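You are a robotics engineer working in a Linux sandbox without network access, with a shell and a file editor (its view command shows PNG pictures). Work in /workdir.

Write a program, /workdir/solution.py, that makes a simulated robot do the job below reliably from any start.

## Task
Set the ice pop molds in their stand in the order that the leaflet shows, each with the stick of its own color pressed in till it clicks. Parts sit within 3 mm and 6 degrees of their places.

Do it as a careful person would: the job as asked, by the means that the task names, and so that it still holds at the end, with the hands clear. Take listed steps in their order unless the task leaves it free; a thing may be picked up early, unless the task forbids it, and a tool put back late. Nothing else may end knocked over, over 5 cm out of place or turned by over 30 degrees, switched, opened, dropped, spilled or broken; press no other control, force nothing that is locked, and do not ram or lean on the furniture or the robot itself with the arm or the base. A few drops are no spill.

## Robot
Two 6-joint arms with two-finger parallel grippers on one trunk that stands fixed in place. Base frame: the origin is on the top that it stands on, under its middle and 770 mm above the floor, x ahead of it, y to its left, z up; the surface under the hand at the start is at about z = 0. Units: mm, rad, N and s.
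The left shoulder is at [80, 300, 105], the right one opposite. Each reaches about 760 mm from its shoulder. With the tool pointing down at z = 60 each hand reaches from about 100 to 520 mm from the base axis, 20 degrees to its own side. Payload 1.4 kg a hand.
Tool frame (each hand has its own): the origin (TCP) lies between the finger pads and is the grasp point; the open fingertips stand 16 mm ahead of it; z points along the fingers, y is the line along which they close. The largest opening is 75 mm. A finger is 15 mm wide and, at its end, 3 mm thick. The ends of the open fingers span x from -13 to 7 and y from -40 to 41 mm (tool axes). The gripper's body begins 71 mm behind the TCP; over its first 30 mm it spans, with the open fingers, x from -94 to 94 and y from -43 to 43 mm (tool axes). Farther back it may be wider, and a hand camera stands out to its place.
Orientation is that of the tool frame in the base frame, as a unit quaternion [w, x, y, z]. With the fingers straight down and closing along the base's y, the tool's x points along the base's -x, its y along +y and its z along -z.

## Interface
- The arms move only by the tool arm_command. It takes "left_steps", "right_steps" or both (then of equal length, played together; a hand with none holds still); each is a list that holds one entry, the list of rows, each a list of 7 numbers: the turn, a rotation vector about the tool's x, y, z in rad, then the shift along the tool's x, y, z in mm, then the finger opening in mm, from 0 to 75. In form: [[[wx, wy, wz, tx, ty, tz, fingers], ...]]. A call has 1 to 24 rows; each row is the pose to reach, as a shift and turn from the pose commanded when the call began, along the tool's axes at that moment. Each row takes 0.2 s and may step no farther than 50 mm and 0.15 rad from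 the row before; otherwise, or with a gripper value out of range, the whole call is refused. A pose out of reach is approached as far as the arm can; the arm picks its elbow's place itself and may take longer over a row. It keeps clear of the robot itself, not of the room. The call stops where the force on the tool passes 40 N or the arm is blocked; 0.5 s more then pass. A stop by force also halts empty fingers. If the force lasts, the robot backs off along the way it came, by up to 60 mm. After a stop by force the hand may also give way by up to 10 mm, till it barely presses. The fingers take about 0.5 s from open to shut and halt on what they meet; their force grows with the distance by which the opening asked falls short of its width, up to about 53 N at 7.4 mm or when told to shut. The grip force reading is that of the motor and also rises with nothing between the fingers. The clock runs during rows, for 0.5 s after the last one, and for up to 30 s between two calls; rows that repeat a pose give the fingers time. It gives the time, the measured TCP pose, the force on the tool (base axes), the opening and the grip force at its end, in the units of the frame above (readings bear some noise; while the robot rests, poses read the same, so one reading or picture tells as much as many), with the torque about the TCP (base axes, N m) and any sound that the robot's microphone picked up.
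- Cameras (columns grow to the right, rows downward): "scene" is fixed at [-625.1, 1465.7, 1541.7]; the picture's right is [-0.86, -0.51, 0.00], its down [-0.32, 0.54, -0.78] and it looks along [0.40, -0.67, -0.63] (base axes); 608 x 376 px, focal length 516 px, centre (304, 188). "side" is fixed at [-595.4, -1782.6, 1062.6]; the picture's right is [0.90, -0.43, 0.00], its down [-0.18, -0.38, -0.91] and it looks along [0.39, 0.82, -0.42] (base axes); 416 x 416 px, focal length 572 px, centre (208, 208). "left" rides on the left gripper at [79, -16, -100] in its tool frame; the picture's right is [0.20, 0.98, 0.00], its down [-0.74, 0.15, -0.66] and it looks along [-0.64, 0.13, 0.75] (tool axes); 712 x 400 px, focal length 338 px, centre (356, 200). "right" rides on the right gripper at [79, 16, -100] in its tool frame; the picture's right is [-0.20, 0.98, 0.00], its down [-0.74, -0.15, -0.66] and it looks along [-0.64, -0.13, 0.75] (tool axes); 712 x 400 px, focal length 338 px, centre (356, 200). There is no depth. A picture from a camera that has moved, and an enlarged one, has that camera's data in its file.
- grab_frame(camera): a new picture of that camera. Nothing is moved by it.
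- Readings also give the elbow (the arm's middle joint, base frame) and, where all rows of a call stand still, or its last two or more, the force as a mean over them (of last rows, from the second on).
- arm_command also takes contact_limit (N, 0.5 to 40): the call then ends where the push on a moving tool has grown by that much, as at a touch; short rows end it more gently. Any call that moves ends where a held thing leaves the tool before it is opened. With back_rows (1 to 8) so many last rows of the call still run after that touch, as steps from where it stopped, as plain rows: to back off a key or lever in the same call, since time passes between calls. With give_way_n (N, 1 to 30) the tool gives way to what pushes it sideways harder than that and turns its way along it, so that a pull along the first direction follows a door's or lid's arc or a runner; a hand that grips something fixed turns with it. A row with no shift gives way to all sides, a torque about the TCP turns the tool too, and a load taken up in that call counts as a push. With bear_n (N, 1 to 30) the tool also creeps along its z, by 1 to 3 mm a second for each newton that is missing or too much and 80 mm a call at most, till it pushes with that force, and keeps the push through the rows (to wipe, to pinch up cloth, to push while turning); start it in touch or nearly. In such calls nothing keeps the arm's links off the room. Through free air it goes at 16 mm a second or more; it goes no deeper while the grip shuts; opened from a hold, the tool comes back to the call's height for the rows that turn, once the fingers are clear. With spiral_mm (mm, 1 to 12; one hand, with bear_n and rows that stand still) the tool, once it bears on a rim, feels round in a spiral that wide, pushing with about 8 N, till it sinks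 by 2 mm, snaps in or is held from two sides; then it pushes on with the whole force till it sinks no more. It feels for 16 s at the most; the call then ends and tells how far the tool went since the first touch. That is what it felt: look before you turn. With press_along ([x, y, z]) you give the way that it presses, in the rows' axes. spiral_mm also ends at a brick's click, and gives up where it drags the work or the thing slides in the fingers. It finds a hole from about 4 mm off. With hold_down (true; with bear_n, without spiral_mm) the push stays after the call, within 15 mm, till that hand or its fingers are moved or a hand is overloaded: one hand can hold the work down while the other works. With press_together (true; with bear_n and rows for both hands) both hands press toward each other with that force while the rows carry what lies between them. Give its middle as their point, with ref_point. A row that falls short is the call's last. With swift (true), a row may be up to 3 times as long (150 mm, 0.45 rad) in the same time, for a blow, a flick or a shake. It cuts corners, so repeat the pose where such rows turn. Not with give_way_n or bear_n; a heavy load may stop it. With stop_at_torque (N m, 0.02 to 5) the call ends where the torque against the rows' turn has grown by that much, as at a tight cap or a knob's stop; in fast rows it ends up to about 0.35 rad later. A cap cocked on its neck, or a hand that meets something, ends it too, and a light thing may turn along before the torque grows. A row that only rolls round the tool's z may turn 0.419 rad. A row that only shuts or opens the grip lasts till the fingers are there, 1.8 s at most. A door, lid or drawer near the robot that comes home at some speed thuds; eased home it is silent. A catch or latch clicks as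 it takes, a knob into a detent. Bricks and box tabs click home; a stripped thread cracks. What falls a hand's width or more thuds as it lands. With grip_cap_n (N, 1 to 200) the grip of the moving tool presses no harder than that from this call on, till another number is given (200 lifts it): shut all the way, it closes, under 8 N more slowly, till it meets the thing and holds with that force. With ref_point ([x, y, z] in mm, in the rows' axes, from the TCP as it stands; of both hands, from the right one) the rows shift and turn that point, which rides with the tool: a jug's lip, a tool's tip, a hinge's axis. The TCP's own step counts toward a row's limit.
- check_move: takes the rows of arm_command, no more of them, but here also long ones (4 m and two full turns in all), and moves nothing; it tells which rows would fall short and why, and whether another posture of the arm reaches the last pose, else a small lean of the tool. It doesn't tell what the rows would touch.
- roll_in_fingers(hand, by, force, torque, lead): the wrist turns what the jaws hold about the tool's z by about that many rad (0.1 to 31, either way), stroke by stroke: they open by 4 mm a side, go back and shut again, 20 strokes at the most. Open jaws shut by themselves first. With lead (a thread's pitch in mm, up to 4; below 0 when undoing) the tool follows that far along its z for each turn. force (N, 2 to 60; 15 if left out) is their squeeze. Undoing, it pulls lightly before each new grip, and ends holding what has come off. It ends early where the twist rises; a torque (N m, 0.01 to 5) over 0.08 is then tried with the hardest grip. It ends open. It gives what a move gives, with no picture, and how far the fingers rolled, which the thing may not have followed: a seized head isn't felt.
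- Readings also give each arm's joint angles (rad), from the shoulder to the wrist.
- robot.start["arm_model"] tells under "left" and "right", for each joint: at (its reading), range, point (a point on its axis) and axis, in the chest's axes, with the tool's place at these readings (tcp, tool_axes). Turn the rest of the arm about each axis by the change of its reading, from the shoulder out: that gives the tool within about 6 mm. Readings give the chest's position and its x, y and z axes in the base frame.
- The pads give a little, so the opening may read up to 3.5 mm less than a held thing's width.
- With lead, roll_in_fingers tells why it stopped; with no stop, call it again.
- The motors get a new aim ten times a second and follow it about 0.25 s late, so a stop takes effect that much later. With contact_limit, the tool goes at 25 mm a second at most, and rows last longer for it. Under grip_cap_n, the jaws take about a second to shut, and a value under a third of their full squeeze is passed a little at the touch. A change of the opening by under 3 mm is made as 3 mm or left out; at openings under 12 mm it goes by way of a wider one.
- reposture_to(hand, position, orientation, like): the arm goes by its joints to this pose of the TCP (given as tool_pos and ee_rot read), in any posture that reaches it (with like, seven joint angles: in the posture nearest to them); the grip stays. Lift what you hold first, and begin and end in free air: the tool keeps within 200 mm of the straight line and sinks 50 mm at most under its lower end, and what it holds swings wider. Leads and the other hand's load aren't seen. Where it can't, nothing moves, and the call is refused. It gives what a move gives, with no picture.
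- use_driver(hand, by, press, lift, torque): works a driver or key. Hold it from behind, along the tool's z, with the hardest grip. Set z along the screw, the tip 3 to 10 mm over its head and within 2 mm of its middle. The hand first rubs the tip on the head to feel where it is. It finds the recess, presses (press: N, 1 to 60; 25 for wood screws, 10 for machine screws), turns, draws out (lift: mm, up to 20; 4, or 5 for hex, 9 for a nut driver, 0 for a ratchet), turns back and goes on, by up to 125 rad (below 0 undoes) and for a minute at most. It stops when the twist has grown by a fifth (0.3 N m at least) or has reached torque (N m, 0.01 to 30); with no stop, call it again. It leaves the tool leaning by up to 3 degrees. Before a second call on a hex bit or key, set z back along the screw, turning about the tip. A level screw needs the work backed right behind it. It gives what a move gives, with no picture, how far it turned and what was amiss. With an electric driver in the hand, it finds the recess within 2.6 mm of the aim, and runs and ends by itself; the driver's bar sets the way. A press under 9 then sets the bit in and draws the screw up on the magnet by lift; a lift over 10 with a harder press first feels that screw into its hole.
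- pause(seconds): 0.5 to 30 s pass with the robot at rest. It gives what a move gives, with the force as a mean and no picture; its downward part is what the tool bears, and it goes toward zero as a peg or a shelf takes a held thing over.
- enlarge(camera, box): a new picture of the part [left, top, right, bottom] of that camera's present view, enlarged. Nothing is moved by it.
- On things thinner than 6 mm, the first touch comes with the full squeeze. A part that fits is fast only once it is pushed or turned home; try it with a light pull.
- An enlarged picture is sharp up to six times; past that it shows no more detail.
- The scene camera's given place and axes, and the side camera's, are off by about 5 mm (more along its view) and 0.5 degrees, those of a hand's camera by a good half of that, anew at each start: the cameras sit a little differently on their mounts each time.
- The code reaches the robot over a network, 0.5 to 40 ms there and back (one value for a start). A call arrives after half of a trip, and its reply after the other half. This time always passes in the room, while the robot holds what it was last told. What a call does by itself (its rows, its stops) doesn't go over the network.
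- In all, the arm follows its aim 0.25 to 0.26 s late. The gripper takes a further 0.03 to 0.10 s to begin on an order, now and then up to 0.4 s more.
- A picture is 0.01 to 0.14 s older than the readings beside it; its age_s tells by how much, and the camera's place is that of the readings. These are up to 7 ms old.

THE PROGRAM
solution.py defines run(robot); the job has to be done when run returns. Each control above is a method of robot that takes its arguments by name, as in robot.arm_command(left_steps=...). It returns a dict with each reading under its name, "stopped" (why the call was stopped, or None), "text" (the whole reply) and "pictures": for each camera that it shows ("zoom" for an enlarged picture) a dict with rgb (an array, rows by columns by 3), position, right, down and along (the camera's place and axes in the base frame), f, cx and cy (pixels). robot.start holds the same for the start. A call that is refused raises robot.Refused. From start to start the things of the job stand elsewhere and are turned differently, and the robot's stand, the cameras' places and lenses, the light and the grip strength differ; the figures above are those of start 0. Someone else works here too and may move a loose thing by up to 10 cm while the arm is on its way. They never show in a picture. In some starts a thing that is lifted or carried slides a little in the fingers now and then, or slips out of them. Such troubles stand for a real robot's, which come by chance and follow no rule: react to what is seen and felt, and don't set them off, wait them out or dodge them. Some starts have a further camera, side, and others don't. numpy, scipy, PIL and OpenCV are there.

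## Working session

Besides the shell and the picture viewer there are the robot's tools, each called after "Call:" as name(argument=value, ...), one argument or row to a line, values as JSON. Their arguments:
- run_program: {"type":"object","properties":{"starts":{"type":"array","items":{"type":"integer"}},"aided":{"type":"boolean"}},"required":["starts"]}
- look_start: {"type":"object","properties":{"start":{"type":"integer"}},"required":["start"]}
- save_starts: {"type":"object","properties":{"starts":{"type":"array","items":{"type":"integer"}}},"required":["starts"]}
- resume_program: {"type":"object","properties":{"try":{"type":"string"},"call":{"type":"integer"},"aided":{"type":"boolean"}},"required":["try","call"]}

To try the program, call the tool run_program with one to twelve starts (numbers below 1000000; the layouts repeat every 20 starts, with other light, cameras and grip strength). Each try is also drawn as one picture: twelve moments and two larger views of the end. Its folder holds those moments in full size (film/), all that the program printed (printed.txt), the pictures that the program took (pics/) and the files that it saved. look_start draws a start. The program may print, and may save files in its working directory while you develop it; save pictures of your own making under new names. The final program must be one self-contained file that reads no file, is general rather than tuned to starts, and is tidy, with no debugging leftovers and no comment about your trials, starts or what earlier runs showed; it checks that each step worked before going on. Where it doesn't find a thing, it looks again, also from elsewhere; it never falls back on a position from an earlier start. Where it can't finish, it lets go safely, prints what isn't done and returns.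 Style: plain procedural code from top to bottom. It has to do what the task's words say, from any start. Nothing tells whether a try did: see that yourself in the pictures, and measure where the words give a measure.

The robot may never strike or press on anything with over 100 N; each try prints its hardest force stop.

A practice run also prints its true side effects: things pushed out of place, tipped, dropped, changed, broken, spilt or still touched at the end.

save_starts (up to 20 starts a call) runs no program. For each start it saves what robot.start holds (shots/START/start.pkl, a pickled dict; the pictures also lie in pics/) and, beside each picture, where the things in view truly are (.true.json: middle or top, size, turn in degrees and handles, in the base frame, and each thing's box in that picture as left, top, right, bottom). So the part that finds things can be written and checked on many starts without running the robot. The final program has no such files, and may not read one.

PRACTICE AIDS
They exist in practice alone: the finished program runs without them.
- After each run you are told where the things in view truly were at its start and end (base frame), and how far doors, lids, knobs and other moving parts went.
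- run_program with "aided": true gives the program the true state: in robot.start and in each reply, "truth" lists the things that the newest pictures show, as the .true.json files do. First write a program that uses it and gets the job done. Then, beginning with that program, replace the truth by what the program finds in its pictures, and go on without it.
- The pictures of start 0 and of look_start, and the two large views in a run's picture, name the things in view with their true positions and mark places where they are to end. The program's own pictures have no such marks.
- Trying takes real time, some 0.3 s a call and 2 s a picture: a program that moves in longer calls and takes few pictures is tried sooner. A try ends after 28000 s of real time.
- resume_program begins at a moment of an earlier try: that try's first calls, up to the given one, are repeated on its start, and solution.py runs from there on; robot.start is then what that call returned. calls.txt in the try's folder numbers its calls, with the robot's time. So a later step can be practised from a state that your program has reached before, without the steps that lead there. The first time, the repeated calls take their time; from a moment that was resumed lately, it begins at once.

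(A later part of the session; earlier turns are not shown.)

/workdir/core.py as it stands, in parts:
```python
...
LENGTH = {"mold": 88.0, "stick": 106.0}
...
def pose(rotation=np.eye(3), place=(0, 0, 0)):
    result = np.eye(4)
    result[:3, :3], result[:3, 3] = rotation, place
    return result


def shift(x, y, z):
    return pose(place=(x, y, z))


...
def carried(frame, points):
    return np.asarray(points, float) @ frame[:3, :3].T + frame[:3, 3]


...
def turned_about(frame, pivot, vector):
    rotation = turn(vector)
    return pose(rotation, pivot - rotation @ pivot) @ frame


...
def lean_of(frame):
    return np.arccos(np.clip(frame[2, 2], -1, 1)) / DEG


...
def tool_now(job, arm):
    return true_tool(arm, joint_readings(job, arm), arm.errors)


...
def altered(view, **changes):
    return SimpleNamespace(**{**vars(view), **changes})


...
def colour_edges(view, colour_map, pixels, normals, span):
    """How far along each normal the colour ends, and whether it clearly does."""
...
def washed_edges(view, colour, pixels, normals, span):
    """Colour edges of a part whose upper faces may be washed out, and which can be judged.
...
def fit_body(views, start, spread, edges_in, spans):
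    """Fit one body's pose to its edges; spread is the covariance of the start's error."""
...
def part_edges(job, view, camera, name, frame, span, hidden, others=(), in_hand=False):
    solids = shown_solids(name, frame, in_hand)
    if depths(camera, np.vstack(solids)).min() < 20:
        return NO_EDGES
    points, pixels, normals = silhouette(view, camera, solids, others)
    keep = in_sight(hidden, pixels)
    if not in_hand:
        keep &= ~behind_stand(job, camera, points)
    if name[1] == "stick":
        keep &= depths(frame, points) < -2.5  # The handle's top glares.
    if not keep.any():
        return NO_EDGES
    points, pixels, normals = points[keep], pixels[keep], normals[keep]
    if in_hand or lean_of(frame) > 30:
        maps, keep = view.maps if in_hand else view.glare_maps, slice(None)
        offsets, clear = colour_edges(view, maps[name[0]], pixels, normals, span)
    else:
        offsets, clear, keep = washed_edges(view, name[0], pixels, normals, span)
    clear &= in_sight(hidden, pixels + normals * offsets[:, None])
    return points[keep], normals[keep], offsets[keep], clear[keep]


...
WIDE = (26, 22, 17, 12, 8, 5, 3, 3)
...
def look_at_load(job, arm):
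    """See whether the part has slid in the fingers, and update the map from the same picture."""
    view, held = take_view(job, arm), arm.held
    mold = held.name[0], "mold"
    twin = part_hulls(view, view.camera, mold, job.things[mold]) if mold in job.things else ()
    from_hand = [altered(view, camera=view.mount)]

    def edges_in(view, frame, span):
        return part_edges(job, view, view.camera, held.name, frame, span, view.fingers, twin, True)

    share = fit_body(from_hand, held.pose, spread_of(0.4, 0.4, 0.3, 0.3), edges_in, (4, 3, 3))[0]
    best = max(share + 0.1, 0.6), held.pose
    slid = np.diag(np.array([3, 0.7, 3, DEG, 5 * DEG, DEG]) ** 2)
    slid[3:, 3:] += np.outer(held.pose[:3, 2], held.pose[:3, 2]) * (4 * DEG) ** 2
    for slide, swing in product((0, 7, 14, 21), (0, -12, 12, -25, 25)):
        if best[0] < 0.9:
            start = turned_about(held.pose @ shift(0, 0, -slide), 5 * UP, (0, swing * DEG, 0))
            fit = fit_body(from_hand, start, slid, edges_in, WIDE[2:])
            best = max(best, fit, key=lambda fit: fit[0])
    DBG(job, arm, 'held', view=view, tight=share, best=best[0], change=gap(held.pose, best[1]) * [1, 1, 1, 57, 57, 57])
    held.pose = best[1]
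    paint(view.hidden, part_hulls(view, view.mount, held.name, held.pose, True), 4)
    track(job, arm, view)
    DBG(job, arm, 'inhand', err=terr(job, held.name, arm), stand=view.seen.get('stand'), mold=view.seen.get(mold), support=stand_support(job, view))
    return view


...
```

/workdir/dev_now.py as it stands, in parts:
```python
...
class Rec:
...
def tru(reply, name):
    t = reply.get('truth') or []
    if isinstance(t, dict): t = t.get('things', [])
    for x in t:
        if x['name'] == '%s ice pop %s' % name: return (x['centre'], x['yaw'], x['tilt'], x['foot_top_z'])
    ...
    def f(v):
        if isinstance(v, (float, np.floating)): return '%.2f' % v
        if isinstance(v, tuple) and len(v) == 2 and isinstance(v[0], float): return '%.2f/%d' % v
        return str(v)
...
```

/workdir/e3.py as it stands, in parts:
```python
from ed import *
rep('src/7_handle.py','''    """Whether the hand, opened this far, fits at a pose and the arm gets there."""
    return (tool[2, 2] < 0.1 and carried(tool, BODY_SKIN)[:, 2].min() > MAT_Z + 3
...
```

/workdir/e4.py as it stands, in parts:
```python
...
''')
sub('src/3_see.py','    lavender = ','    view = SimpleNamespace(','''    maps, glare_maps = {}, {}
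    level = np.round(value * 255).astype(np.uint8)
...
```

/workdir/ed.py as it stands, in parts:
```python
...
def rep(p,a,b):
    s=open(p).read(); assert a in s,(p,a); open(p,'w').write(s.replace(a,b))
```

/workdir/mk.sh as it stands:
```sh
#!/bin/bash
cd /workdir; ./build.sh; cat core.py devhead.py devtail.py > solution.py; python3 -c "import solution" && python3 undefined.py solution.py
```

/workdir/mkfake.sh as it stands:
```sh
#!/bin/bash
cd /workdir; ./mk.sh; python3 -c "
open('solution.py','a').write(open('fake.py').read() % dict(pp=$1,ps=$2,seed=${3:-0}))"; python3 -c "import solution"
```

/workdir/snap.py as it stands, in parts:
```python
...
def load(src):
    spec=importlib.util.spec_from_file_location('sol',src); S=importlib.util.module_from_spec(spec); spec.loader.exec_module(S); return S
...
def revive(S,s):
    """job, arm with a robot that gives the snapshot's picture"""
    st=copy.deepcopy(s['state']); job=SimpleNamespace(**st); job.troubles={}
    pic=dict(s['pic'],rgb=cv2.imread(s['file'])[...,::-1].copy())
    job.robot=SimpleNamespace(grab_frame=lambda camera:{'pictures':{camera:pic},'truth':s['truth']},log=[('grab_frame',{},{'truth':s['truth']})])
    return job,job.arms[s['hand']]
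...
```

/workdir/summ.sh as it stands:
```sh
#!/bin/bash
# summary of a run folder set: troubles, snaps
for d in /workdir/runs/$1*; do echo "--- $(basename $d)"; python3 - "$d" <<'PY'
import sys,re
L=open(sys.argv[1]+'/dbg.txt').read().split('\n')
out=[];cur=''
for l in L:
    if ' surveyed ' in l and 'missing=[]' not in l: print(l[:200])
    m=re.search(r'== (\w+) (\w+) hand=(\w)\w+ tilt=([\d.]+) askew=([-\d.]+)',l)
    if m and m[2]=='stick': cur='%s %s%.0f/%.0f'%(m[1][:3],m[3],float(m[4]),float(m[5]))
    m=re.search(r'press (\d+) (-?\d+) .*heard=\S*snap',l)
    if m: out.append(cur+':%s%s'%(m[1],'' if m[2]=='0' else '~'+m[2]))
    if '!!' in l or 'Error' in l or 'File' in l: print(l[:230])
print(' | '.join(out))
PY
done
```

View /workdir/v/a.png

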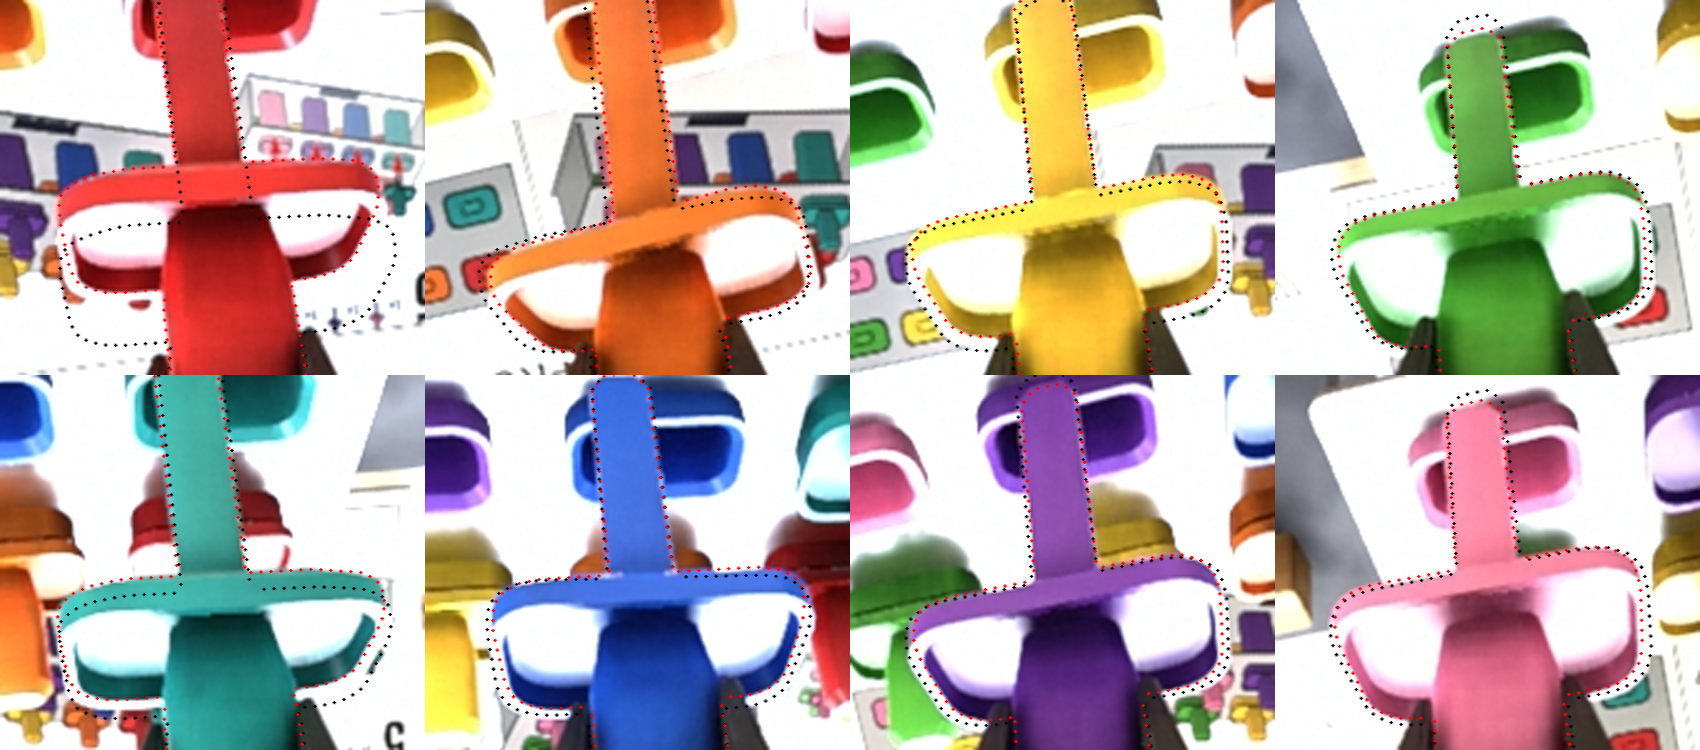

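```bash
cd /workdir; export OMP_NUM_THREADS=1; cp dev_now.py dev_A.py; python3 - <<'EOF'
from ed import *
rep('src/3_see.py','''    if in_hand or lean_of(frame) > 30:
        maps, keep = view.maps if in_hand else view.glare_maps, slice(None)
        offsets, clear = colour_edges(view, maps[name[0]], pixels, normals, span)
    else:
        offsets, clear, keep = washed_edges(view, name[0], pixels, normals, span)
''','''    if in_hand or lean_of(frame) < 30:
        offsets, clear, keep = washed_edges(view, name[0], pixels, normals, span)
    else:
        offsets, clear = colour_edges(view, view.glare_maps[name[0]], pixels, normals, span)
        keep = slice(None)
''')
EOF
./build.sh; cat core.py devhead.py > dev_now.py
cat > u6.py <<'EOF'
# in-hand fit against the truth, as it is and after a pretended slide
import sys,pickle,cv2,numpy as np,collections,time
from snap import *
S=load(sys.argv[1]); last={}
S.DBG=lambda job,arm,tag,**k: last.update({tag:k})
np.set_printoptions(precision=1,suppress=True,linewidth=200)
def err(job,n,T):
    t=S.tru(job.robot.log[-1][2],n); return S.carried(T,(0,0,-S.LENGTH[n[1]]/2))-t[0]
A=collections.defaultdict(list)
for run in sys.argv[2:]:
    L=pickle.load(open(f'snaps/{run}.pkl','rb')); R=collections.defaultdict(list); seen=set()
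    for s in L:
        if s['who']!='look_at_load': continue
        n=s['state']['arms'][s['hand']].held.name
        if n in seen: continue
        seen.add(n); row=[]
        for m,sw in ((0,0),(6,0),(15,0),(8,15)):
            job,arm=revive(S,s); true=arm.held.pose.copy()
            arm.held.pose=S.turned_about(true,5*S.UP,(0,sw*S.DEG,0))@S.shift(0,0,m)
            S.look_at_load(job,arm)
            if m==0: ref=arm.held.pose.copy()
            tip=lambda p:S.carried(p,(0,0,-S.LENGTH[n[1]]))
            d=np.linalg.norm(tip(arm.held.pose)-tip(true if m==0 else ref)); A[n[1],m,'d'].append(d)
            e=err(job,n,S.tool_now(job,arm)@arm.held.pose)
            if n[1]=='stick': e=e-err(job,(n[0],'mold'),job.things[n[0],'mold'])
            A[n[1],m,'e'].append(e); row.append('%4.1f(%.2f/%.2f) %s'%(d,last['held']['tight'],last['held']['best'],e))
        if os.environ.get('V') and n[1] in os.environ['V']: print('%-14s'%' '.join(n),*row,sep='  ')
for k in ('mold','stick'):
    for m in (0,6,15,8):
        e=np.array(A[k,m,'e']); d=np.array(A[k,m,'d'])
        print(k,m,'n',len(d),'moved>0 %d >3 %d >6 %d'%((d>0).sum(),(d>3).sum(),(d>6).sum()),'mean',e.mean(0),'sd',e.std(0),'max',np.abs(e).max(0))
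EOF
R="054_start96 054_start95 054_start81 054_start76 054_start89 054_start98"
(python3 u6.py dev_A.py $R > /tmp/s0.txt 2>&1 & V=stick python3 u6.py dev_now.py $R > /tmp/s1.txt 2>&1; wait); cat /tmp/s0.txt /tmp/s1.txt
```

```text
mold 0 n 48 moved>0 4 >3 4 >6 2 mean [-1.3 -2.2  0. ] sd [2.3 2.6 0.7] max [6.2 6.7 1.4]
mold 6 n 48 moved>0 48 >3 0 >6 0 mean [-1.1 -2.5 -0.7] sd [2.3 2.7 0.6] max [6.3 7.2 2.1]
mold 15 n 48 moved>0 48 >3 0 >6 0 mean [-1.1 -2.5 -0.6] sd [2.3 2.7 0.6] max [6.3 7.2 2. ]
mold 8 n 48 moved>0 48 >3 0 >6 0 mean [-0.8 -2.5 -0.8] sd [2.3 2.7 0.6] max [6.1 7.1 2.2]
stick 0 n 48 moved>0 21 >3 21 >6 7 mean [ 0.2  0.5 -1.3] sd [1.7 0.7 1.8] max [3.4 2.4 4.8]
stick 6 n 48 moved>0 48 >3 15 >6 2 mean [ 0.7  0.5 -2.1] sd [1.5 0.7 1.3] max [3.1 2.1 4.8]
stick 15 n 48 moved>0 48 >3 17 >6 1 mean [ 0.7  0.5 -2.1] sd [1.6 0.7 1.4] max [3.6 2.2 5.2]
stick 8 n 48 moved>0 48 >3 18 >6 0 mean [ 0.4  0.5 -2.1] sd [1.6 0.7 1.3] max [3.4 2.3 4.7]
red stick       11.1(0.56/0.95) [ 0.4 -0.2 -0.9]   1.5(0.41/0.98) [ 1.4 -0.  -1.4]   1.6(0.27/0.96) [-0.6 -0.3 -0.3]   6.2(0.28/0.97) [-3.5 -1.2  1. ]
orange stick     0.0(0.81/0.91) [-2.6 -0.5  0.4]   3.1(0.58/0.98) [-1.4  0.3  0.2]   3.8(0.39/0.99) [-0.   0.3 -1.4]   2.2(0.28/0.97) [-0.7  0.3 -1.3]
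yellow stick     0.0(0.98/1.08) [-1.   1.4  1.3]   2.6(0.52/0.98) [-0.1  1.4  0.1]   1.3(0.35/0.96) [-0.9  1.5  0.5]   7.6(0.59/0.94) [-3.4  1.6 -0.4]
green stick      0.0(1.00/1.10) [-2.2  1.7 -1.1]   3.8(0.30/1.00) [-2.2  1.7  0.9]   3.2(0.19/1.00) [-3.   1.7  1.5]   9.3(0.45/0.97) [-6.6  1.6  1. ]
teal stick       1.7(0.65/0.97) [-1.8  0.6  1.2]   0.1(0.56/0.97) [-1.7  0.6  1.2]   0.0(0.30/0.96) [-1.8  0.6  1.3]   5.5(0.51/1.00) [-2.9  0.5  0.4]
blue stick       0.0(1.00/1.10) [-1.6  0.3  0.5]   3.5(0.72/1.00) [-4.6 -0.   2.6]   4.1(0.43/1.00) [-5.  -0.1  2.9]   3.9(0.39/0.94) [-4.7 -0.   2.6]
purple stick     0.0(1.00/1.10) [-2.1 -0.3  0.1]   3.3(0.44/1.00) [-1.9 -0.1  1.1]   2.9(0.37/1.00) [-2.2 -0.1  1.2]   2.3(0.48/1.00) [-2.6 -0.   1.3]
pink stick       0.0(1.00/1.10) [-1.6  0.5 -0.4]   1.9(0.40/1.00) [-2.9  0.4  1.4]   3.3(0.24/1.00) [-4.3  0.6  2.2]   3.8(0.43/1.00) [-4.5  0.7  2.3]
red stick        0.0(0.87/0.97) [-2.3  1.7  1.5]   3.5(0.72/0.96) [-1.1  1.2 -1.1]   3.7(0.32/0.97) [-1.   1.2 -1.1]   2.9(0.58/0.98) [-1.4  1.  -0.9]
orange stick     0.0(1.00/1.10) [-2.1  0.6  0.1]   0.8(0.61/1.00) [-2.3  0.9 -0.1]   0.5(0.46/1.00) [-1.7  0.9 -0.4]   2.9(0.62/0.92) [-2.4  0.9 -0.7]
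yellow stick     0.0(1.00/1.10) [-0.2  1.3  0.5]   2.5(0.55/0.98) [-0.1  1.3 -1.3]   0.4(0.33/1.00) [-0.9  1.3  0.6]   5.0(0.43/0.94) [-1.5  1.5 -0.9]
green stick      0.0(1.00/1.10) [-2.2  0.5 -0.6]   2.1(0.32/0.98) [-2.7  1.1  1.2]   5.2(0.12/0.98) [-5.4  0.9  3.1]   6.0(0.35/0.96) [-4.6  1.3  0.8]
teal stick       0.0(0.94/1.04) [-1.8  0.5  0.9]   3.2(0.64/1.00) [-5.   0.1  1.4]   2.0(0.30/1.00) [-1.6  0.8 -1.1]   2.2(0.39/1.00) [-1.4  0.9 -1.3]
blue stick       0.0(1.00/1.10) [-1.1 -0.1  0.1]   1.9(0.50/1.00) [-2.8  0.1  1.2]   1.9(0.36/1.00) [-2.8  0.1  1.2]   2.1(0.38/1.00) [-2.9  0.1  1.2]
purple stick     7.3(0.25/0.97) [-5.4  0.7  3.7]   0.2(0.15/0.97) [-5.4  0.7  3.6]   3.1(0.11/0.92) [-4.3  0.6  3.9]   3.5(0.10/1.00) [-6.4  0.8  3.5]
pink stick       0.0(1.00/1.10) [0.4 1.2 1.6]   1.8(0.26/1.00) [-1.1  1.2  1.8]   3.9(0.15/1.00) [-2.3  1.3  2.7]  12.0(0.33/1.00) [-5.2  2.   3. ]
red stick        0.0(0.94/1.04) [-0.8 -0.5  0.2]   3.0(0.70/0.97) [ 0.5 -0.3 -1.9]   2.6(0.50/0.98) [ 0.2 -0.4 -1.8]   2.0(0.45/0.97) [-0.2 -0.5 -1.7]
orange stick     0.0(0.98/1.08) [-1.9 -1.4  0.2]   2.9(0.75/0.98) [-3.1 -1.6 -0. ]   2.7(0.31/0.97) [-1.4 -1.3  0.4]   2.6(0.36/0.97) [-1.8 -1.5 -1.4]
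yellow stick     0.0(0.98/1.08) [-0.   1.4  0.1]   2.6(0.63/1.00) [-0.3  1.2 -1.6]   0.9(0.40/0.96) [-0.6  1.1  0.1]   3.7(0.32/1.00) [-0.8  1.3 -1.5]
green stick      0.0(0.88/0.97) [-0.5 -0.5 -0.4]   4.0(0.27/0.91) [0.6 0.6 0.1]   4.1(0.16/0.94) [ 2.1 -0.4 -2.2]   3.2(0.33/0.96) [ 1.8  0.2 -2.6]
teal stick       0.0(0.85/0.95) [-0.9 -0.2  0.4]   1.3(0.49/0.97) [-2.2 -0.5 -0.4]   1.8(0.40/0.98) [-1.5 -0.4 -0.8]   3.2(0.25/0.99) [-1.4 -0.5 -2. ]
blue stick       0.0(1.00/1.10) [-0.2 -0.5 -0.3]   0.9(0.40/1.00) [-1.3  0.   0.3]   1.2(0.29/0.99) [-1.5  0.   0.5]   1.5(0.19/0.99) [-1.7  0.   0.6]
purple stick     3.7(0.39/0.99) [-1.9  0.7  0.3]   0.1(0.27/0.99) [-1.9  0.7  0.3]   0.4(0.24/0.99) [-2.1  0.7  0.4]   5.7(0.18/0.99) [-3.6  0.8 -0.1]
pink stick       0.0(0.92/1.02) [-1.1  1.6 -0. ]   0.4(0.31/0.90) [-1.3  1.6 -0.1]   0.6(0.17/0.96) [-1.3  1.6 -0.1]   7.2(0.33/0.95) [-3.8  2.1 -0.1]
red stick        0.0(0.85/0.95) [-0.6 -0.2  1.4]   4.8(0.74/0.97) [ 2.1 -0.3 -1.7]   4.6(0.44/0.96) [ 2.  -0.3 -1.6]   4.0(0.53/0.99) [ 1.6 -0.3 -1.5]
orange stick     0.0(1.00/1.10) [-1.3  1.3  0.3]  11.2(0.72/1.00) [1.2 0.4 1.1]   2.3(0.48/1.00) [-0.2  0.9 -1.7]   2.2(0.62/0.99) [-0.1  0.9 -1.9]
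yellow stick     0.0(0.96/1.06) [0.  0.1 0.5]   1.6(0.59/0.96) [-0.1  0.7 -0.4]   1.3(0.47/0.98) [-0.5  0.8 -0.2]   4.5(0.32/1.00) [-0.5  1.  -2.1]
green stick      0.0(1.00/1.10) [-2.1  1.1 -0.2]   4.1(0.31/1.00) [-0.9  1.4  0.4]   3.8(0.21/1.00) [-1.2  1.4  0.6]   4.5(0.29/1.00) [-3.3  1.5 -0.4]
teal stick       2.4(0.66/0.99) [-2.9 -0.4  0. ]   0.7(0.65/0.94) [-2.5 -0.3  0.2]   0.4(0.41/0.99) [-3.2 -0.4  0.2]   2.9(0.45/0.99) [-3.1 -0.3 -0.8]
blue stick       0.0(1.00/1.10) [-0.3  0.2  0. ]   0.6(0.61/0.98) [-1.3  0.1  0.4]   0.9(0.31/1.00) [-1.5  0.   0.5]   4.2(0.47/1.00) [-1.   0.1 -1.7]
purple stick     0.0(0.98/1.08) [-1.1  0.4 -0.5]   2.6(0.41/1.00) [-0.8  0.1 -0.3]   2.5(0.35/1.00) [-0.9  0.1 -0.2]   1.5(0.34/0.98) [-2.5  0.5  0.4]
pink stick       0.0(1.00/1.10) [-0.7  1.5  0.1]   2.6(0.30/0.96) [-2.9  1.1  0.7]   3.3(0.18/1.00) [-3.4  1.1  1.1]   8.9(0.26/1.00) [-4.9  1.4  0.3]
red stick        0.0(1.00/1.10) [-0.3  0.3  1.1]   2.2(0.62/1.00) [0.7 0.4 0.3]   3.4(0.42/0.99) [ 1.5  0.5 -0. ]   2.7(0.62/0.99) [1.1 0.5 0.1]
orange stick     0.0(0.99/1.09) [-1.6  1.   0.2]   3.7(0.57/1.00) [-3.7  1.4  1.4]   2.2(0.44/1.00) [-2.6  1.4  0.8]   3.1(0.48/1.00) [-3.1  1.4  1. ]
yellow stick     0.0(0.95/1.05) [0.1 1.  0.2]   1.8(0.40/0.95) [-1.8  1.4  1.5]   2.1(0.40/0.93) [-2.1  1.4  1.7]   2.5(0.37/0.93) [-2.2  1.5  1.6]
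green stick      0.0(0.98/1.08) [-2.1  0.5 -0.7]   2.7(0.42/1.00) [-2.7  1.3  1.7]   2.9(0.19/1.00) [-3.   1.4  1.9]   7.0(0.33/0.98) [-5.   1.4  1.7]
teal stick       0.0(1.00/1.10) [-0.6  1.   0.7]   1.4(0.58/1.00) [-2.3 -0.   1.6]   2.3(0.39/0.95) [-1.3  0.2  1.4]   2.8(0.51/0.98) [-1.8  0.   0.2]
blue stick       0.0(1.00/1.10) [-0.3  0.7 -0.8]   2.0(0.46/1.00) [-0.5  1.   0.5]   2.0(0.40/1.00) [-1.5  0.9  1.2]   4.9(0.43/1.00) [-2.4  0.8  0.3]
purple stick     0.0(0.98/1.08) [-1.  -0.3  0. ]   1.9(0.38/0.97) [-1.4 -0.1  1.4]   2.1(0.25/0.97) [-1.6 -0.1  1.6]   3.9(0.30/0.97) [-2.9  0.   1.1]
pink stick       0.0(0.97/1.07) [-0.4  2.4 -0.7]   1.8(0.30/0.97) [-1.8  2.3  1. ]   2.1(0.18/0.97) [-2.1  2.3  1.2]   5.9(0.39/0.98) [-3.3  2.4  0.5]
red stick        0.0(1.00/1.10) [-1.1 -2.  -0.5]   2.2(0.63/1.00) [-0.1 -1.1 -1.6]   2.8(0.38/0.99) [ 0.3 -1.1 -1.9]   2.5(0.64/0.99) [ 0.4 -1.  -1.9]
orange stick     0.0(1.00/1.10) [-1.1 -0.4  0.3]   1.8(0.72/1.00) [-1.8 -0.6 -0.2]   1.2(0.47/1.00) [-1.  -0.6 -0.6]   1.4(0.65/1.00) [-1.1 -0.6 -0.6]
yellow stick     0.0(0.98/1.08) [-0.8  1.2  0.1]   0.5(0.51/0.91) [-1.7  1.   0.3]   0.9(0.38/0.98) [-1.8  1.1  0.1]   4.2(0.26/0.95) [-1.8  1.2 -1.4]
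green stick      0.0(0.98/1.08) [-1.8  1.1 -0.5]   2.1(0.28/1.00) [-1.8  0.3  0.3]   1.9(0.20/1.00) [-2.   0.3  0.4]   4.7(0.28/1.00) [-3.4  0.6 -0.7]
teal stick       0.0(0.97/1.07) [-1.2  0.7  0.3]   3.6(0.64/0.98) [-4.4 -0.5  1.1]   2.1(0.47/0.99) [-1.2  0.1 -1.4]   2.6(0.56/1.00) [-1.5 -0.  -1.3]
blue stick       0.0(1.00/1.10) [-0.9 -0.1 -0.6]   0.8(0.63/1.00) [-2.1 -0.2  0.2]   1.1(0.32/0.97) [-2.3 -0.3  0.5]   4.5(0.43/0.97) [-2.1 -0.3 -1.8]
purple stick     0.0(0.97/1.07) [-1.   0.   0.3]   2.4(0.35/0.98) [-0.9 -0.2  0.8]   2.3(0.30/0.98) [-1.  -0.2  0.9]   2.9(0.43/0.90) [-2.6  0.1  1. ]
pink stick       0.0(1.00/1.10) [-0.5  0.6  0.5]   1.0(0.29/1.00) [-2.1  0.7  0.8]   1.2(0.15/1.00) [-2.3  0.7  1. ]   8.5(0.21/1.00) [-4.7  1.   0.8]
mold 0 n 48 moved>0 4 >3 4 >6 1 mean [-1.4 -2.2  0.1] sd [2.4 2.6 0.7] max [6.9 6.7 1.4]
mold 6 n 48 moved>0 48 >3 13 >6 0 mean [-2.1 -2.5  1.8] sd [2.3 2.7 1.4] max [7.8 7.2 5. ]
mold 15 n 48 moved>0 48 >3 22 >6 8 mean [-2.4 -2.5  2.8] sd [2.5 2.7 2.4] max [9.3 7.  8.5]
mold 8 n 48 moved>0 48 >3 23 >6 4 mean [-2.4 -2.5  2.3] sd [2.4 2.6 1.7] max [7.8 7.  7.3]
stick 0 n 48 moved>0 5 >3 3 >6 2 mean [-1.2  0.5  0.2] sd [1.  0.8 0.8] max [5.4 2.4 3.7]
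stick 6 n 48 moved>0 48 >3 13 >6 1 mean [-1.6  0.5  0.4] sd [1.6 0.8 1.1] max [5.4 2.3 3.6]
stick 15 n 48 moved>0 48 >3 13 >6 0 mean [-1.6  0.5  0.4] sd [1.5 0.8 1.4] max [5.4 2.3 3.9]
stick 8 n 48 moved>0 48 >3 29 >6 9 mean [-2.4  0.6 -0.1] sd [1.9 0.9 1.4] max [6.6 2.4 3.5]
```

```bash
cd /workdir; export OMP_NUM_THREADS=1; python3 - <<'EOF'
from ed import *
p='src/7_handle.py'
rep(p,'''    from_hand = [altered(view, camera=view.mount)]
''','''    from_hand = [altered(view, camera=view.mount)]
    by_colour = [altered(view, camera=view.mount, washed_maps=view.maps)]
''')
rep(p,'fit = fit_body(from_hand, start, slid, edges_in, WIDE[2:])','fit = fit_body(by_colour, start, slid, edges_in, WIDE[2:])')
EOF
./build.sh; cat core.py devhead.py > dev_now.py
(python3 u6.py dev_now.py 049_start96 049_start95 049_start81 > /tmp/s0.txt 2>&1 & python3 u6.py dev_now.py 054_start96 054_start95 054_start81 054_start76 054_start89 054_start98 > /tmp/s1.txt 2>&1; wait); cat /tmp/s0.txt /tmp/s1.txt; grep -B8 -A12 "something is not" runs/054_start95/dbg.txt | cut -c1-260
```

```text
mold 0 n 24 moved>0 1 >3 1 >6 1 mean [-1.3 -3.2  0.2] sd [3.2 2.  1.3] max [7.3 7.3 4.7]
mold 6 n 24 moved>0 24 >3 2 >6 1 mean [-1.1 -3.7 -0.1] sd [3.2 2.  1.2] max [5.9 7.2 4.9]
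mold 15 n 24 moved>0 24 >3 1 >6 1 mean [-1.1 -3.7 -0.3] sd [3.2 2.  0.7] max [5.9 7.2 1.3]
mold 8 n 24 moved>0 24 >3 1 >6 1 mean [-0.8 -3.6 -0.5] sd [3.2 2.  0.7] max [5.9 7.2 1.4]
stick 0 n 24 moved>0 0 >3 0 >6 0 mean [-0.   1.1 -1.1] sd [0.9 0.8 0.6] max [2.7 2.5 2.7]
stick 6 n 24 moved>0 24 >3 12 >6 0 mean [ 1.2  1.  -2.5] sd [1.8 0.6 1. ] max [4.3 2.4 3.7]
stick 15 n 24 moved>0 24 >3 13 >6 0 mean [ 1.4  1.  -2.6] sd [1.9 0.6 1. ] max [5.1 2.4 4. ]
stick 8 n 24 moved>0 24 >3 10 >6 1 mean [ 1.3  1.  -2.6] sd [1.9 0.6 0.9] max [5.2 2.3 4.1]
mold 0 n 48 moved>0 4 >3 4 >6 2 mean [-1.3 -2.2  0. ] sd [2.3 2.6 0.7] max [6.2 6.7 1.4]
mold 6 n 48 moved>0 48 >3 0 >6 0 mean [-1.1 -2.5 -0.7] sd [2.3 2.7 0.6] max [6.3 7.2 2.1]
mold 15 n 48 moved>0 48 >3 0 >6 0 mean [-1.1 -2.5 -0.6] sd [2.3 2.7 0.6] max [6.3 7.2 2. ]
mold 8 n 48 moved>0 48 >3 0 >6 0 mean [-0.8 -2.5 -0.8] sd [2.3 2.7 0.6] max [6.1 7.1 2.2]
stick 0 n 48 moved>0 5 >3 5 >6 3 mean [-0.9  0.5 -0. ] sd [1.  0.8 0.9] max [3.1 2.4 2.9]
stick 6 n 48 moved>0 48 >3 25 >6 5 mean [ 0.7  0.5 -2.1] sd [1.5 0.7 1.3] max [3.1 2.1 4.8]
stick 15 n 48 moved>0 48 >3 29 >6 5 mean [ 0.7  0.5 -2.1] sd [1.6 0.7 1.4] max [3.6 2.2 5.2]
stick 8 n 48 moved>0 48 >3 29 >6 3 mean [ 0.4  0.5 -2.1] sd [1.6 0.7 1.3] max [3.4 2.3 4.7]
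262 t322 snap h=-5.41 truth=([356.0, 43.0, 97.0], -89.0, 1, [44.0, 150.0])
262 t322 press 22 0 h0=1.07 h=-5.41 F=[-0.1, -0.2, 21.2] heard=snap stop=None truth=([356.0, 43.0, 97.0], -89.0, 1, [44.0, 150.0])
266 t326 seated seen=0.98/49 err=[ 1.8 -6.8 -1.6 -0.3]
268 t326 == yellow stick hand=right tilt=25.00 askew=0.00 width=22.00 height=8 flip=0.00 cost=5.00
270 t329 check seen=0.97/78 err=[-1.9 -5.8 -0.3 -0.2]
270 t329 found washed=True added=[] fits={('teal', 'stick'): ((np.float64(0.22727272727272727), 22), array([419.5, -92.6])), ('pink', 'stick'): ((np.float64(0.42857142857142855), 28), array([441.3, -36.7]))}
272 t331 check seen=0.91/92 err=[-1.8 -5.8 -0.3 -0.2]
272 t331 found washed=True added=[] fits={('pink', 'stick'): ((np.float64(0.1935483870967742), 31), array([446.9, -39.5]))}
272 t331 !! seat_part (('yellow', 'stick'),): Trouble('something is not where it was') stop=None truth=([316.0, -210.0, 66.0], -90.0, 1, [13.0, 119.0])
278 t339 found washed=False added=[('pink', 'stick')] fits={('pink', 'stick'): ((np.float64(0.8695652173913043), 46), array([ 233.5, -289.2]))}
278 t339 close spot=[ 231.5 -289.7   75. ]
281 t344 close spot=[ 231.5 -289.7   75. ]
284 t346 close spot=[ 231.5 -289.7   75. ]
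284 t346 free share=0.92 overlap=0.75 views=3 pose=[ 234.  -289.6  118.9] r[ 0.5 -1.   2.6] mid=[ 234.9 -289.1   65.9] lean=1.08 truth=([237.0, -285.0, 66.0], -90.0, 0, [13.0, 119.0])
284 t346 rival share=0.20 overlap=0.64 lean=56.13
284 t346 rival share=0.90 overlap=0.75 lean=0.48
286 t346 == yellow stick hand=right tilt=25.00 askew=0.00 width=22.00 height=8 flip=0.00 cost=5.00
288 t351 check seen=0.97/78 err=[-1.9 -5.8 -0.3 -0.3]
288 t351 found washed=True added=[] fits={('teal', 'stick'): ((np.float64(0.25806451612903225), 31), array([434.6, -80.9])), ('pink', 'stick'): ((np.float64(0.0), 18), array([ 396.4, -234.9]))}
290 t353 check seen=0.93/94 err=[-3.  -5.1 -0.3 -0.3]
295 t359 held tight=0.69 best=0.94 change=[-1.2 -0.   4.5  0.4  0.4 -0.2]
```

```bash
cd /workdir; rm -rf src_v8; cp -r src src_v8; ./mkfake.sh 0.2 0.2 5
```

```text
(no output)
```

Call:
run_program(
  starts=[96,83,90,77],
  aided=true,
)

```text
start 96: the program ran to its end; ended at 758 s after 629 calls; force stops 0; side effects: none; picture: runs/055_start96/film.png
truly, at the start (base frame, mm): red ice pop mold middle [315.0, 230.0, 53.0], turned -90.0 degrees; orange ice pop mold middle [237.0, 380.0, 53.0], turned -90.0 degrees; yellow ice pop mold middle [393.0, 305.0, 53.0], turned -90.0 degrees; green ice pop mold middle [237.0, 230.0, 53.0], turned -90.0 degrees; teal ice pop mold middle [315.0, 380.0, 53.0], turned -90.0 degrees; blue ice pop mold middle [393.0, 230.0, 53.0], turned -90.0 degrees; purple ice pop mold middle [237.0, 305.0, 53.0], turned -90.0 degrees; pink ice pop mold middle [393.0, 380.0, 53.0], turned -90.0 degrees; red ice pop stick middle [237.0, -360.0, 66.0], turned -90.0 degrees; orange ice pop stick middle [392.0, -285.0, 66.0], turned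 -90.0 degrees; yellow ice pop stick middle [316.0, -210.0, 66.0], turned -90.0 degrees; green ice pop stick middle [392.0, -360.0, 66.0], turned -90.0 degrees; teal ice pop stick middle [236.0, -210.0, 66.0], turned -90.0 degrees; blue ice pop stick middle [316.0, -360.0, 66.0], turned -90.0 degrees; purple ice pop stick middle [392.0, -210.0, 66.0], turned -90.0 degrees; pink ice pop stick middle [237.0, -285.0, 66.0], turned -90.0 degrees
truly, at the end (base frame, mm): red ice pop mold middle [355.0, 109.0, 61.0], turned -90.0 degrees; orange ice pop mold middle [355.0, 43.0, 61.0], turned -88.0 degrees; yellow ice pop mold middle [356.0, -23.0, 61.0], turned -90.0 degrees; green ice pop mold middle [355.0, -90.0, 61.0], turned -90.0 degrees; teal ice pop mold middle [295.0, 108.0, 61.0], turned -90.0 degrees; blue ice pop mold middle [295.0, 43.0, 61.0], turned -90.0 degrees; purple ice pop mold middle [295.0, -24.0, 61.0], turned -91.0 degrees; pink ice pop mold middle [295.0, -90.0, 61.0], turned -90.0 degrees; red ice pop stick middle [355.0, 108.0, 96.0], turned -89.0 degrees; orange ice pop stick middle [355.0, 44.0, 97.0], turned -85.0 degrees; yellow ice pop stick middle [356.0, -23.0, 97.0], turned -91.0 degrees; green ice pop stick middle [355.0, -90.0, 96.0], turned -91.0 degrees; teal ice pop stick middle [295.0, 109.0, 96.0], turned -91.0 degrees; blue ice pop stick middle [295.0, 43.0, 97.0], turned -91.0 degrees; purple ice pop stick middle [295.0, -24.0, 97.0], turned -90.0 degrees; pink ice pop stick middle [294.0, -90.0, 97.0], turned -92.0 degrees
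All molds stand in the leaflet's order, and every stick has clicked.

start 83: the program ran to its end; ended at 927 s after 760 calls; force stops 0; side effects: none; picture: runs/055_start83/film.png
truly, at the start (base frame, mm): red ice pop mold middle [315.0, 230.0, 53.0], turned -90.0 degrees; orange ice pop mold middle [237.0, 380.0, 53.0], turned -90.0 degrees; yellow ice pop mold middle [393.0, 305.0, 53.0], turned -90.0 degrees; green ice pop mold middle [237.0, 230.0, 53.0], turned -90.0 degrees; teal ice pop mold middle [315.0, 380.0, 53.0], turned -90.0 degrees; blue ice pop mold middle [393.0, 230.0, 53.0], turned -90.0 degrees; purple ice pop mold middle [237.0, 305.0, 53.0], turned -90.0 degrees; pink ice pop mold middle [393.0, 380.0, 53.0], turned -90.0 degrees; red ice pop stick middle [237.0, -360.0, 66.0], turned -90.0 degrees; orange ice pop stick middle [392.0, -285.0, 66.0], turned -90.0 degrees; yellow ice pop stick middle [316.0, -210.0, 66.0], turned -90.0 degrees; green ice pop stick middle [392.0, -360.0, 66.0], turned -90.0 degrees; teal ice pop stick middle [236.0, -210.0, 66.0], turned -90.0 degrees; blue ice pop stick middle [316.0, -360.0, 66.0], turned -90.0 degrees; purple ice pop stick middle [392.0, -210.0, 66.0], turned -90.0 degrees; pink ice pop stick middle [237.0, -285.0, 66.0], turned -90.0 degrees
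truly, at the end (base frame, mm): red ice pop mold middle [356.0, 108.0, 61.0], turned -90.0 degrees; orange ice pop mold middle [356.0, 42.0, 61.0], turned -90.0 degrees; yellow ice pop mold middle [355.0, -24.0, 61.0], turned -90.0 degrees; green ice pop mold middle [357.0, -89.0, 61.0], turned -90.0 degrees; teal ice pop mold middle [295.0, 108.0, 61.0], turned -90.0 degrees; blue ice pop mold middle [296.0, 42.0, 61.0], turned -90.0 degrees; purple ice pop mold middle [296.0, -24.0, 61.0], turned -90.0 degrees; pink ice pop mold middle [297.0, -88.0, 61.0], turned -90.0 degrees; red ice pop stick middle [356.0, 108.0, 97.0], turned -90.0 degrees; orange ice pop stick middle [356.0, 42.0, 96.0], turned -90.0 degrees; yellow ice pop stick middle [355.0, -24.0, 96.0], turned -89.0 degrees; green ice pop stick middle [357.0, -89.0, 96.0], turned -90.0 degrees; teal ice pop stick middle [295.0, 109.0, 96.0], turned -90.0 degrees; blue ice pop stick middle [296.0, 43.0, 97.0], turned -91.0 degrees; purple ice pop stick middle [296.0, -23.0, 97.0], turned -90.0 degrees; pink ice pop stick middle [297.0, -89.0, 97.0], turned -89.0 degrees
All molds stand in the leaflet's order, and every stick has clicked.

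start 90: the program ran to its end; ended at 1167 s after 1595 calls; force stops 1, the hardest at 41 N; side effects: none; picture: runs/055_start90/film.png
truly, at the start (base frame, mm): red ice pop mold middle [315.0, 230.0, 53.0], turned -90.0 degrees; orange ice pop mold middle [237.0, 380.0, 53.0], turned -90.0 degrees; yellow ice pop mold middle [393.0, 305.0, 53.0], turned -90.0 degrees; green ice pop mold middle [237.0, 230.0, 53.0], turned -90.0 degrees; teal ice pop mold middle [315.0, 380.0, 53.0], turned -90.0 degrees; blue ice pop mold middle [393.0, 230.0, 53.0], turned -90.0 degrees; purple ice pop mold middle [237.0, 305.0, 53.0], turned -90.0 degrees; pink ice pop mold middle [393.0, 380.0, 53.0], turned -90.0 degrees; red ice pop stick middle [237.0, -360.0, 66.0], turned -90.0 degrees; orange ice pop stick middle [392.0, -285.0, 66.0], turned -90.0 degrees; yellow ice pop stick middle [316.0, -210.0, 66.0], turned -90.0 degrees; green ice pop stick middle [392.0, -360.0, 66.0], turned -90.0 degrees; teal ice pop stick middle [236.0, -210.0, 66.0], turned -90.0 degrees; blue ice pop stick middle [316.0, -360.0, 66.0], turned -90.0 degrees; purple ice pop stick middle [392.0, -210.0, 66.0], turned -90.0 degrees; pink ice pop stick middle [237.0, -285.0, 66.0], turned -90.0 degrees
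truly, at the end (base frame, mm): red ice pop mold middle [355.0, 108.0, 61.0], turned -91.0 degrees; orange ice pop mold middle [355.0, 43.0, 61.0], turned -90.0 degrees; yellow ice pop mold middle [355.0, -23.0, 61.0], turned -90.0 degrees; green ice pop mold middle [355.0, -89.0, 61.0], turned -90.0 degrees; teal ice pop mold middle [294.0, 108.0, 61.0], turned -90.0 degrees; blue ice pop mold middle [295.0, 43.0, 61.0], turned -90.0 degrees; purple ice pop mold middle [294.0, -24.0, 61.0], turned -90.0 degrees; pink ice pop mold middle [295.0, -89.0, 61.0], turned -91.0 degrees; red ice pop stick middle [355.0, 107.0, 97.0], turned -91.0 degrees; orange ice pop stick middle [355.0, 43.0, 96.0], turned -90.0 degrees; yellow ice pop stick middle [355.0, -23.0, 96.0], turned -88.0 degrees; green ice pop stick middle [355.0, -88.0, 97.0], turned -90.0 degrees; teal ice pop stick middle [294.0, 108.0, 97.0], turned -91.0 degrees; blue ice pop stick middle [295.0, 43.0, 96.0], turned -91.0 degrees; purple ice pop stick middle [294.0, -24.0, 96.0], turned -90.0 degrees; pink ice pop stick middle [295.0, -89.0, 96.0], turned -90.0 degrees
All molds stand in the leaflet's order, and every stick has clicked.

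start 77: the program ran to its end; ended at 713 s after 577 calls; force stops 1, the hardest at 40 N; side effects: none; picture: runs/055_start77/film.png
truly, at the start (base frame, mm): red ice pop mold middle [315.0, 230.0, 53.0], turned -90.0 degrees; orange ice pop mold middle [237.0, 380.0, 53.0], turned -90.0 degrees; yellow ice pop mold middle [393.0, 305.0, 53.0], turned -90.0 degrees; green ice pop mold middle [237.0, 230.0, 53.0], turned -90.0 degrees; teal ice pop mold middle [315.0, 380.0, 53.0], turned -90.0 degrees; blue ice pop mold middle [393.0, 230.0, 53.0], turned -90.0 degrees; purple ice pop mold middle [237.0, 305.0, 53.0], turned -90.0 degrees; pink ice pop mold middle [393.0, 380.0, 53.0], turned -90.0 degrees; red ice pop stick middle [237.0, -360.0, 66.0], turned -90.0 degrees; orange ice pop stick middle [392.0, -285.0, 66.0], turned -90.0 degrees; yellow ice pop stick middle [316.0, -210.0, 66.0], turned -90.0 degrees; green ice pop stick middle [392.0, -360.0, 66.0], turned -90.0 degrees; teal ice pop stick middle [236.0, -210.0, 66.0], turned -90.0 degrees; blue ice pop stick middle [316.0, -360.0, 66.0], turned -90.0 degrees; purple ice pop stick middle [392.0, -210.0, 66.0], turned -90.0 degrees; pink ice pop stick middle [237.0, -285.0, 66.0], turned -90.0 degrees
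truly, at the end (base frame, mm): red ice pop mold middle [355.0, 109.0, 61.0], turned -90.0 degrees; orange ice pop mold middle [354.0, 42.0, 61.0], turned -90.0 degrees; yellow ice pop mold middle [355.0, -23.0, 61.0], turned -91.0 degrees; green ice pop mold middle [356.0, -88.0, 61.0], turned -91.0 degrees; teal ice pop mold middle [295.0, 109.0, 61.0], turned -91.0 degrees; blue ice pop mold middle [296.0, 43.0, 61.0], turned -90.0 degrees; purple ice pop mold middle [296.0, -24.0, 61.0], turned -91.0 degrees; pink ice pop mold middle [296.0, -89.0, 61.0], turned -91.0 degrees; red ice pop stick middle [355.0, 109.0, 97.0], turned -91.0 degrees; orange ice pop stick middle [354.0, 42.0, 97.0], turned -90.0 degrees; yellow ice pop stick middle [355.0, -24.0, 97.0], turned -89.0 degrees; green ice pop stick middle [356.0, -88.0, 96.0], turned -91.0 degrees; teal ice pop stick middle [295.0, 109.0, 96.0], turned -90.0 degrees; blue ice pop stick middle [296.0, 42.0, 97.0], turned -91.0 degrees; purple ice pop stick middle [296.0, -24.0, 97.0], turned -90.0 degrees; pink ice pop stick middle [296.0, -89.0, 96.0], turned -90.0 degrees
All molds stand in the leaflet's order, and every stick has clicked.
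```

```bash
cd /workdir; ./summ.sh 055 | cut -c1-220
```

```text
--- 055_start77
47 t65 !! FAKE orange mold d=[  3.1 -14.7   0. ]
51 t71 !! seat_part (('orange', 'mold'),): Trouble('something is not where it was') stop=None truth=([237.0, 380.0, 53.0], -90.0, 0, [9.0, 97.0])
92 t119 !! FAKE green mold d=[-13.9   5.6   0. ]
96 t123 !! seat_part (('green', 'mold'),): Trouble('something is not where it was') stop=None truth=([237.0, 230.0, 53.0], -90.0, 0, [9.0, 97.0])
162 t196 !! FAKE stand d=[-1.7  3.8  0.   0.  -0.   7.8] done=6
176 t213 !! seat_part (('purple', 'mold'),): Trouble('the stand is not where it was') stop=None truth=([204.0, -26.0, 158.0], -82.0, 7, [111.0, 205.0])
280 t343 !! FAKE orange stick d=[-5.9 -5.4  0. ]
284 t347 !! seat_part (('orange', 'stick'),): Trouble('something is not where it was') stop=None truth=([392.0, -285.0, 66.0], -90.0, 1, [13.0, 119.0])
387 t465 !! FAKE teal stick d=[ 7.2 -3.4  0. ]
391 t469 !! seat_part (('teal', 'stick'),): Trouble('something is not where it was') stop=None truth=([236.0, -210.0, 66.0], -90.0, 1, [13.0, 119.0])
420 t505 !! FAKE stand d=[39.8 -2.1  0.  -0.   0.  -5.8] done=13
433 t521 !! seat_part (('blue', 'stick'),): Trouble('the stand is not where it was') stop=None truth=([247.0, 26.0, 178.0], -97.0, 2, [124.0, 232.0])
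ora r30/0:16 | yel r22/0:22~1 | gre r20/0:22 | tea r30/15:22 | pur r20/0:22~2 | pin r20/0:22~2
--- 055_start83
65 t84 !! FAKE stand d=[ 5.6 -2.8  0.  -0.  -0.   1.2] done=2
124 t147 !! FAKE stand d=[ 8.  -0.3  0.   0.   0.  -1.3] done=4
139 t164 !! seat_part (('teal', 'mold'),): Trouble('the stand is not where it was') stop=None truth=([216.0, 105.0, 163.0], -90.0, 1, [118.0, 207.0])
182 t218 !! FAKE stand d=[ 6.3 20.   0.  -0.  -0.   2.6] done=5
196 t234 !! seat_part (('blue', 'mold'),): Trouble('the stand is not where it was') stop=None truth=([206.0, 59.0, 160.0], -88.0, 3, [115.0, 205.0])
277 t339 !! FAKE stand d=[20.4 29.8  0.  -0.   0.   5.7] done=7
290 t356 !! seat_part (('pink', 'mold'),): Trouble('the stand is not where it was') stop=None truth=([231.0, -60.0, 159.0], -84.0, 9, [111.0, 207.0])
426 t534 !! FAKE stand d=[-7.4 -6.5  0.  -0.   0.  -0.5] done=10
439 t547 !! seat_part (('yellow', 'stick'),): Trouble('the stand is not where it was') stop=None truth=([257.0, -30.0, 181.0], -91.0, 1, [127.0, 234.0])
502 t623 !! FAKE stand d=[ 7.8  0.7  0.   0.   0.  -0.8] done=11
538 t665 !! seat_part (('green', 'stick'),): Trouble('it does not click') stop=None truth=([362.0, -90.0, 101.0], -91.0, 0, [48.0, 154.0])
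692 t848 !! FAKE pink stick d=[  -1.2 -100.     0. ]
696 t852 !! seat_part (('pink', 'stick'),): Trouble('something is not where it was') stop=None truth=([237.0, -285.0, 66.0], -90.0, 0, [13.0, 119.0])
red r38/15:22~4 | ora r30/15:22 | gre r25/0:22 | tea r35/15:22 | blu r30/15:22 | pur r30/0:16 | pin r25/0:28
--- 055_start90
45 t63 !! FAKE stand d=[-18.3   6.9   0.    0.   -0.    6.6] done=1
61 t81 !! seat_part (('orange', 'mold'),): Trouble('the stand is not where it was') stop=None truth=([241.0, 46.0, 162.0], -84.0, 4, [116.0, 208.0])
119 t164 !! FAKE stand d=[-32.7  11.8   0.    0.   -0.   -0.6] done=2
133 t180 !! seat_part (('yellow', 'mold'),): Trouble('the stand is not where it was') stop=None truth=([229.0, -3.0, 164.0], -92.0, 6, [117.0, 211.0])
257 t337 !! FAKE purple mold d=[14.1 -5.   0. ]
261 t340 !! seat_part (('purple', 'mold'),): Trouble('something is not where it was') stop=None truth=([237.0, 305.0, 53.0], -90.0, 0, [9.0, 97.0])
352 t455 !! FAKE yellow stick d=[-10.3 -10.9   0. ]
356 t458 !! seat_part (('yellow', 'stick'),): Trouble('something is not where it was') stop=None truth=([316.0, -210.0, 66.0], -90.0, 1, [13.0, 119.0])
512 t644 !! FAKE stand d=[-43.5  21.7   0.   -0.    0.   -1.7] done=14
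525 t658 !! seat_part (('purple', 'stick'),): Trouble('the stand is not where it was') stop=None truth=([162.0, -22.0, 179.0], -92.0, 2, [125.0, 233.0])
591 t741 surveyed missing=[('purple', 'stick')] readings=23 kinds=1
968 t760 !! turning purple stick hand=right tilt=110.00 cost=490 target=[219.3 153.7  14. ] r[-81.6  81.6  60.4] tool=[219.3  72.1  45.8] r[-125.8  125.8    3.3]
1038 t884 !! seat_part (('purple', 'stick'),): Trouble('it does not go in') stop=None truth=([301.0, -20.0, 178.0], -92.0, 8, [122.0, 233.0])
1431 t933 !! turning purple stick hand=right tilt=120.00 cost=500 target=[237.9 208.8  14. ] r[-106.   -61.2  -78.4] tool=[196.5 137.   45.6] r[-84.2 145.9   9.6]
red r35/15:10 | ora r30/0:16 | gre r20/0:16 | tea r30/15:22 | blu r22/15:22 | pur r20/0:28~1 | pin r20/0:16
--- 055_start96
27 t42 !! FAKE red mold d=[  1.8 -14.9   0. ]
32 t47 !! seat_part (('red', 'mold'),): Trouble('something is not where it was') stop=None truth=([315.0, 230.0, 53.0], -90.0, 0, [9.0, 97.0])
55 t70 !! FAKE stand d=[-10.6   5.5   0.    0.    0.   -1.7] done=1
68 t86 !! seat_part (('orange', 'mold'),): Trouble('the stand is not where it was') stop=None truth=([257.0, 49.0, 161.0], -93.0, 1, [116.0, 205.0])
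110 t141 !! FAKE stand d=[ 5.   3.   0.   0.   0.  -1.2] done=2
152 t194 !! FAKE teal mold d=[-2.5 -7.6  0. ]
157 t198 !! seat_part (('teal', 'mold'),): Trouble('something is not where it was') stop=None truth=([315.0, 380.0, 53.0], -90.0, 0, [9.0, 97.0])
240 t292 !! FAKE stand d=[ -1.3 -12.5   0.    0.    0.   -1.6] done=8
286 t346 !! seat_part (('red', 'stick'),): Trouble('it does not click') stop=None truth=([352.0, 98.0, 101.0], -93.0, 0, [48.0, 154.0])
437 t520 !! FAKE stand d=[-35.3  -7.2   0.    0.    0.   -4.6] done=12
449 t534 !! seat_part (('teal', 'stick'),): Trouble('the stand is not where it was') stop=None truth=([176.0, 84.0, 179.0], -96.0, 4, [124.0, 234.0])
555 t676 !! FAKE purple stick d=[-10.3 -22.8   0. ]
559 t679 !! seat_part (('purple', 'stick'),): Trouble('something is not where it was') stop=None truth=([392.0, -210.0, 66.0], -90.0, 1, [13.0, 119.0])
583 t704 !! FAKE pink stick d=[3.8 7.  0. ]
587 t707 !! seat_part (('pink', 'stick'),): Trouble('something is not where it was') stop=None truth=([237.0, -285.0, 66.0], -90.0, 0, [13.0, 119.0])
red l20/0:22 | ora r32/0:22~-2 | gre r22/0:22 | tea r32/15:16 | blu r25/15:16 | pur r25/0:10 | pin r20/0:22
```

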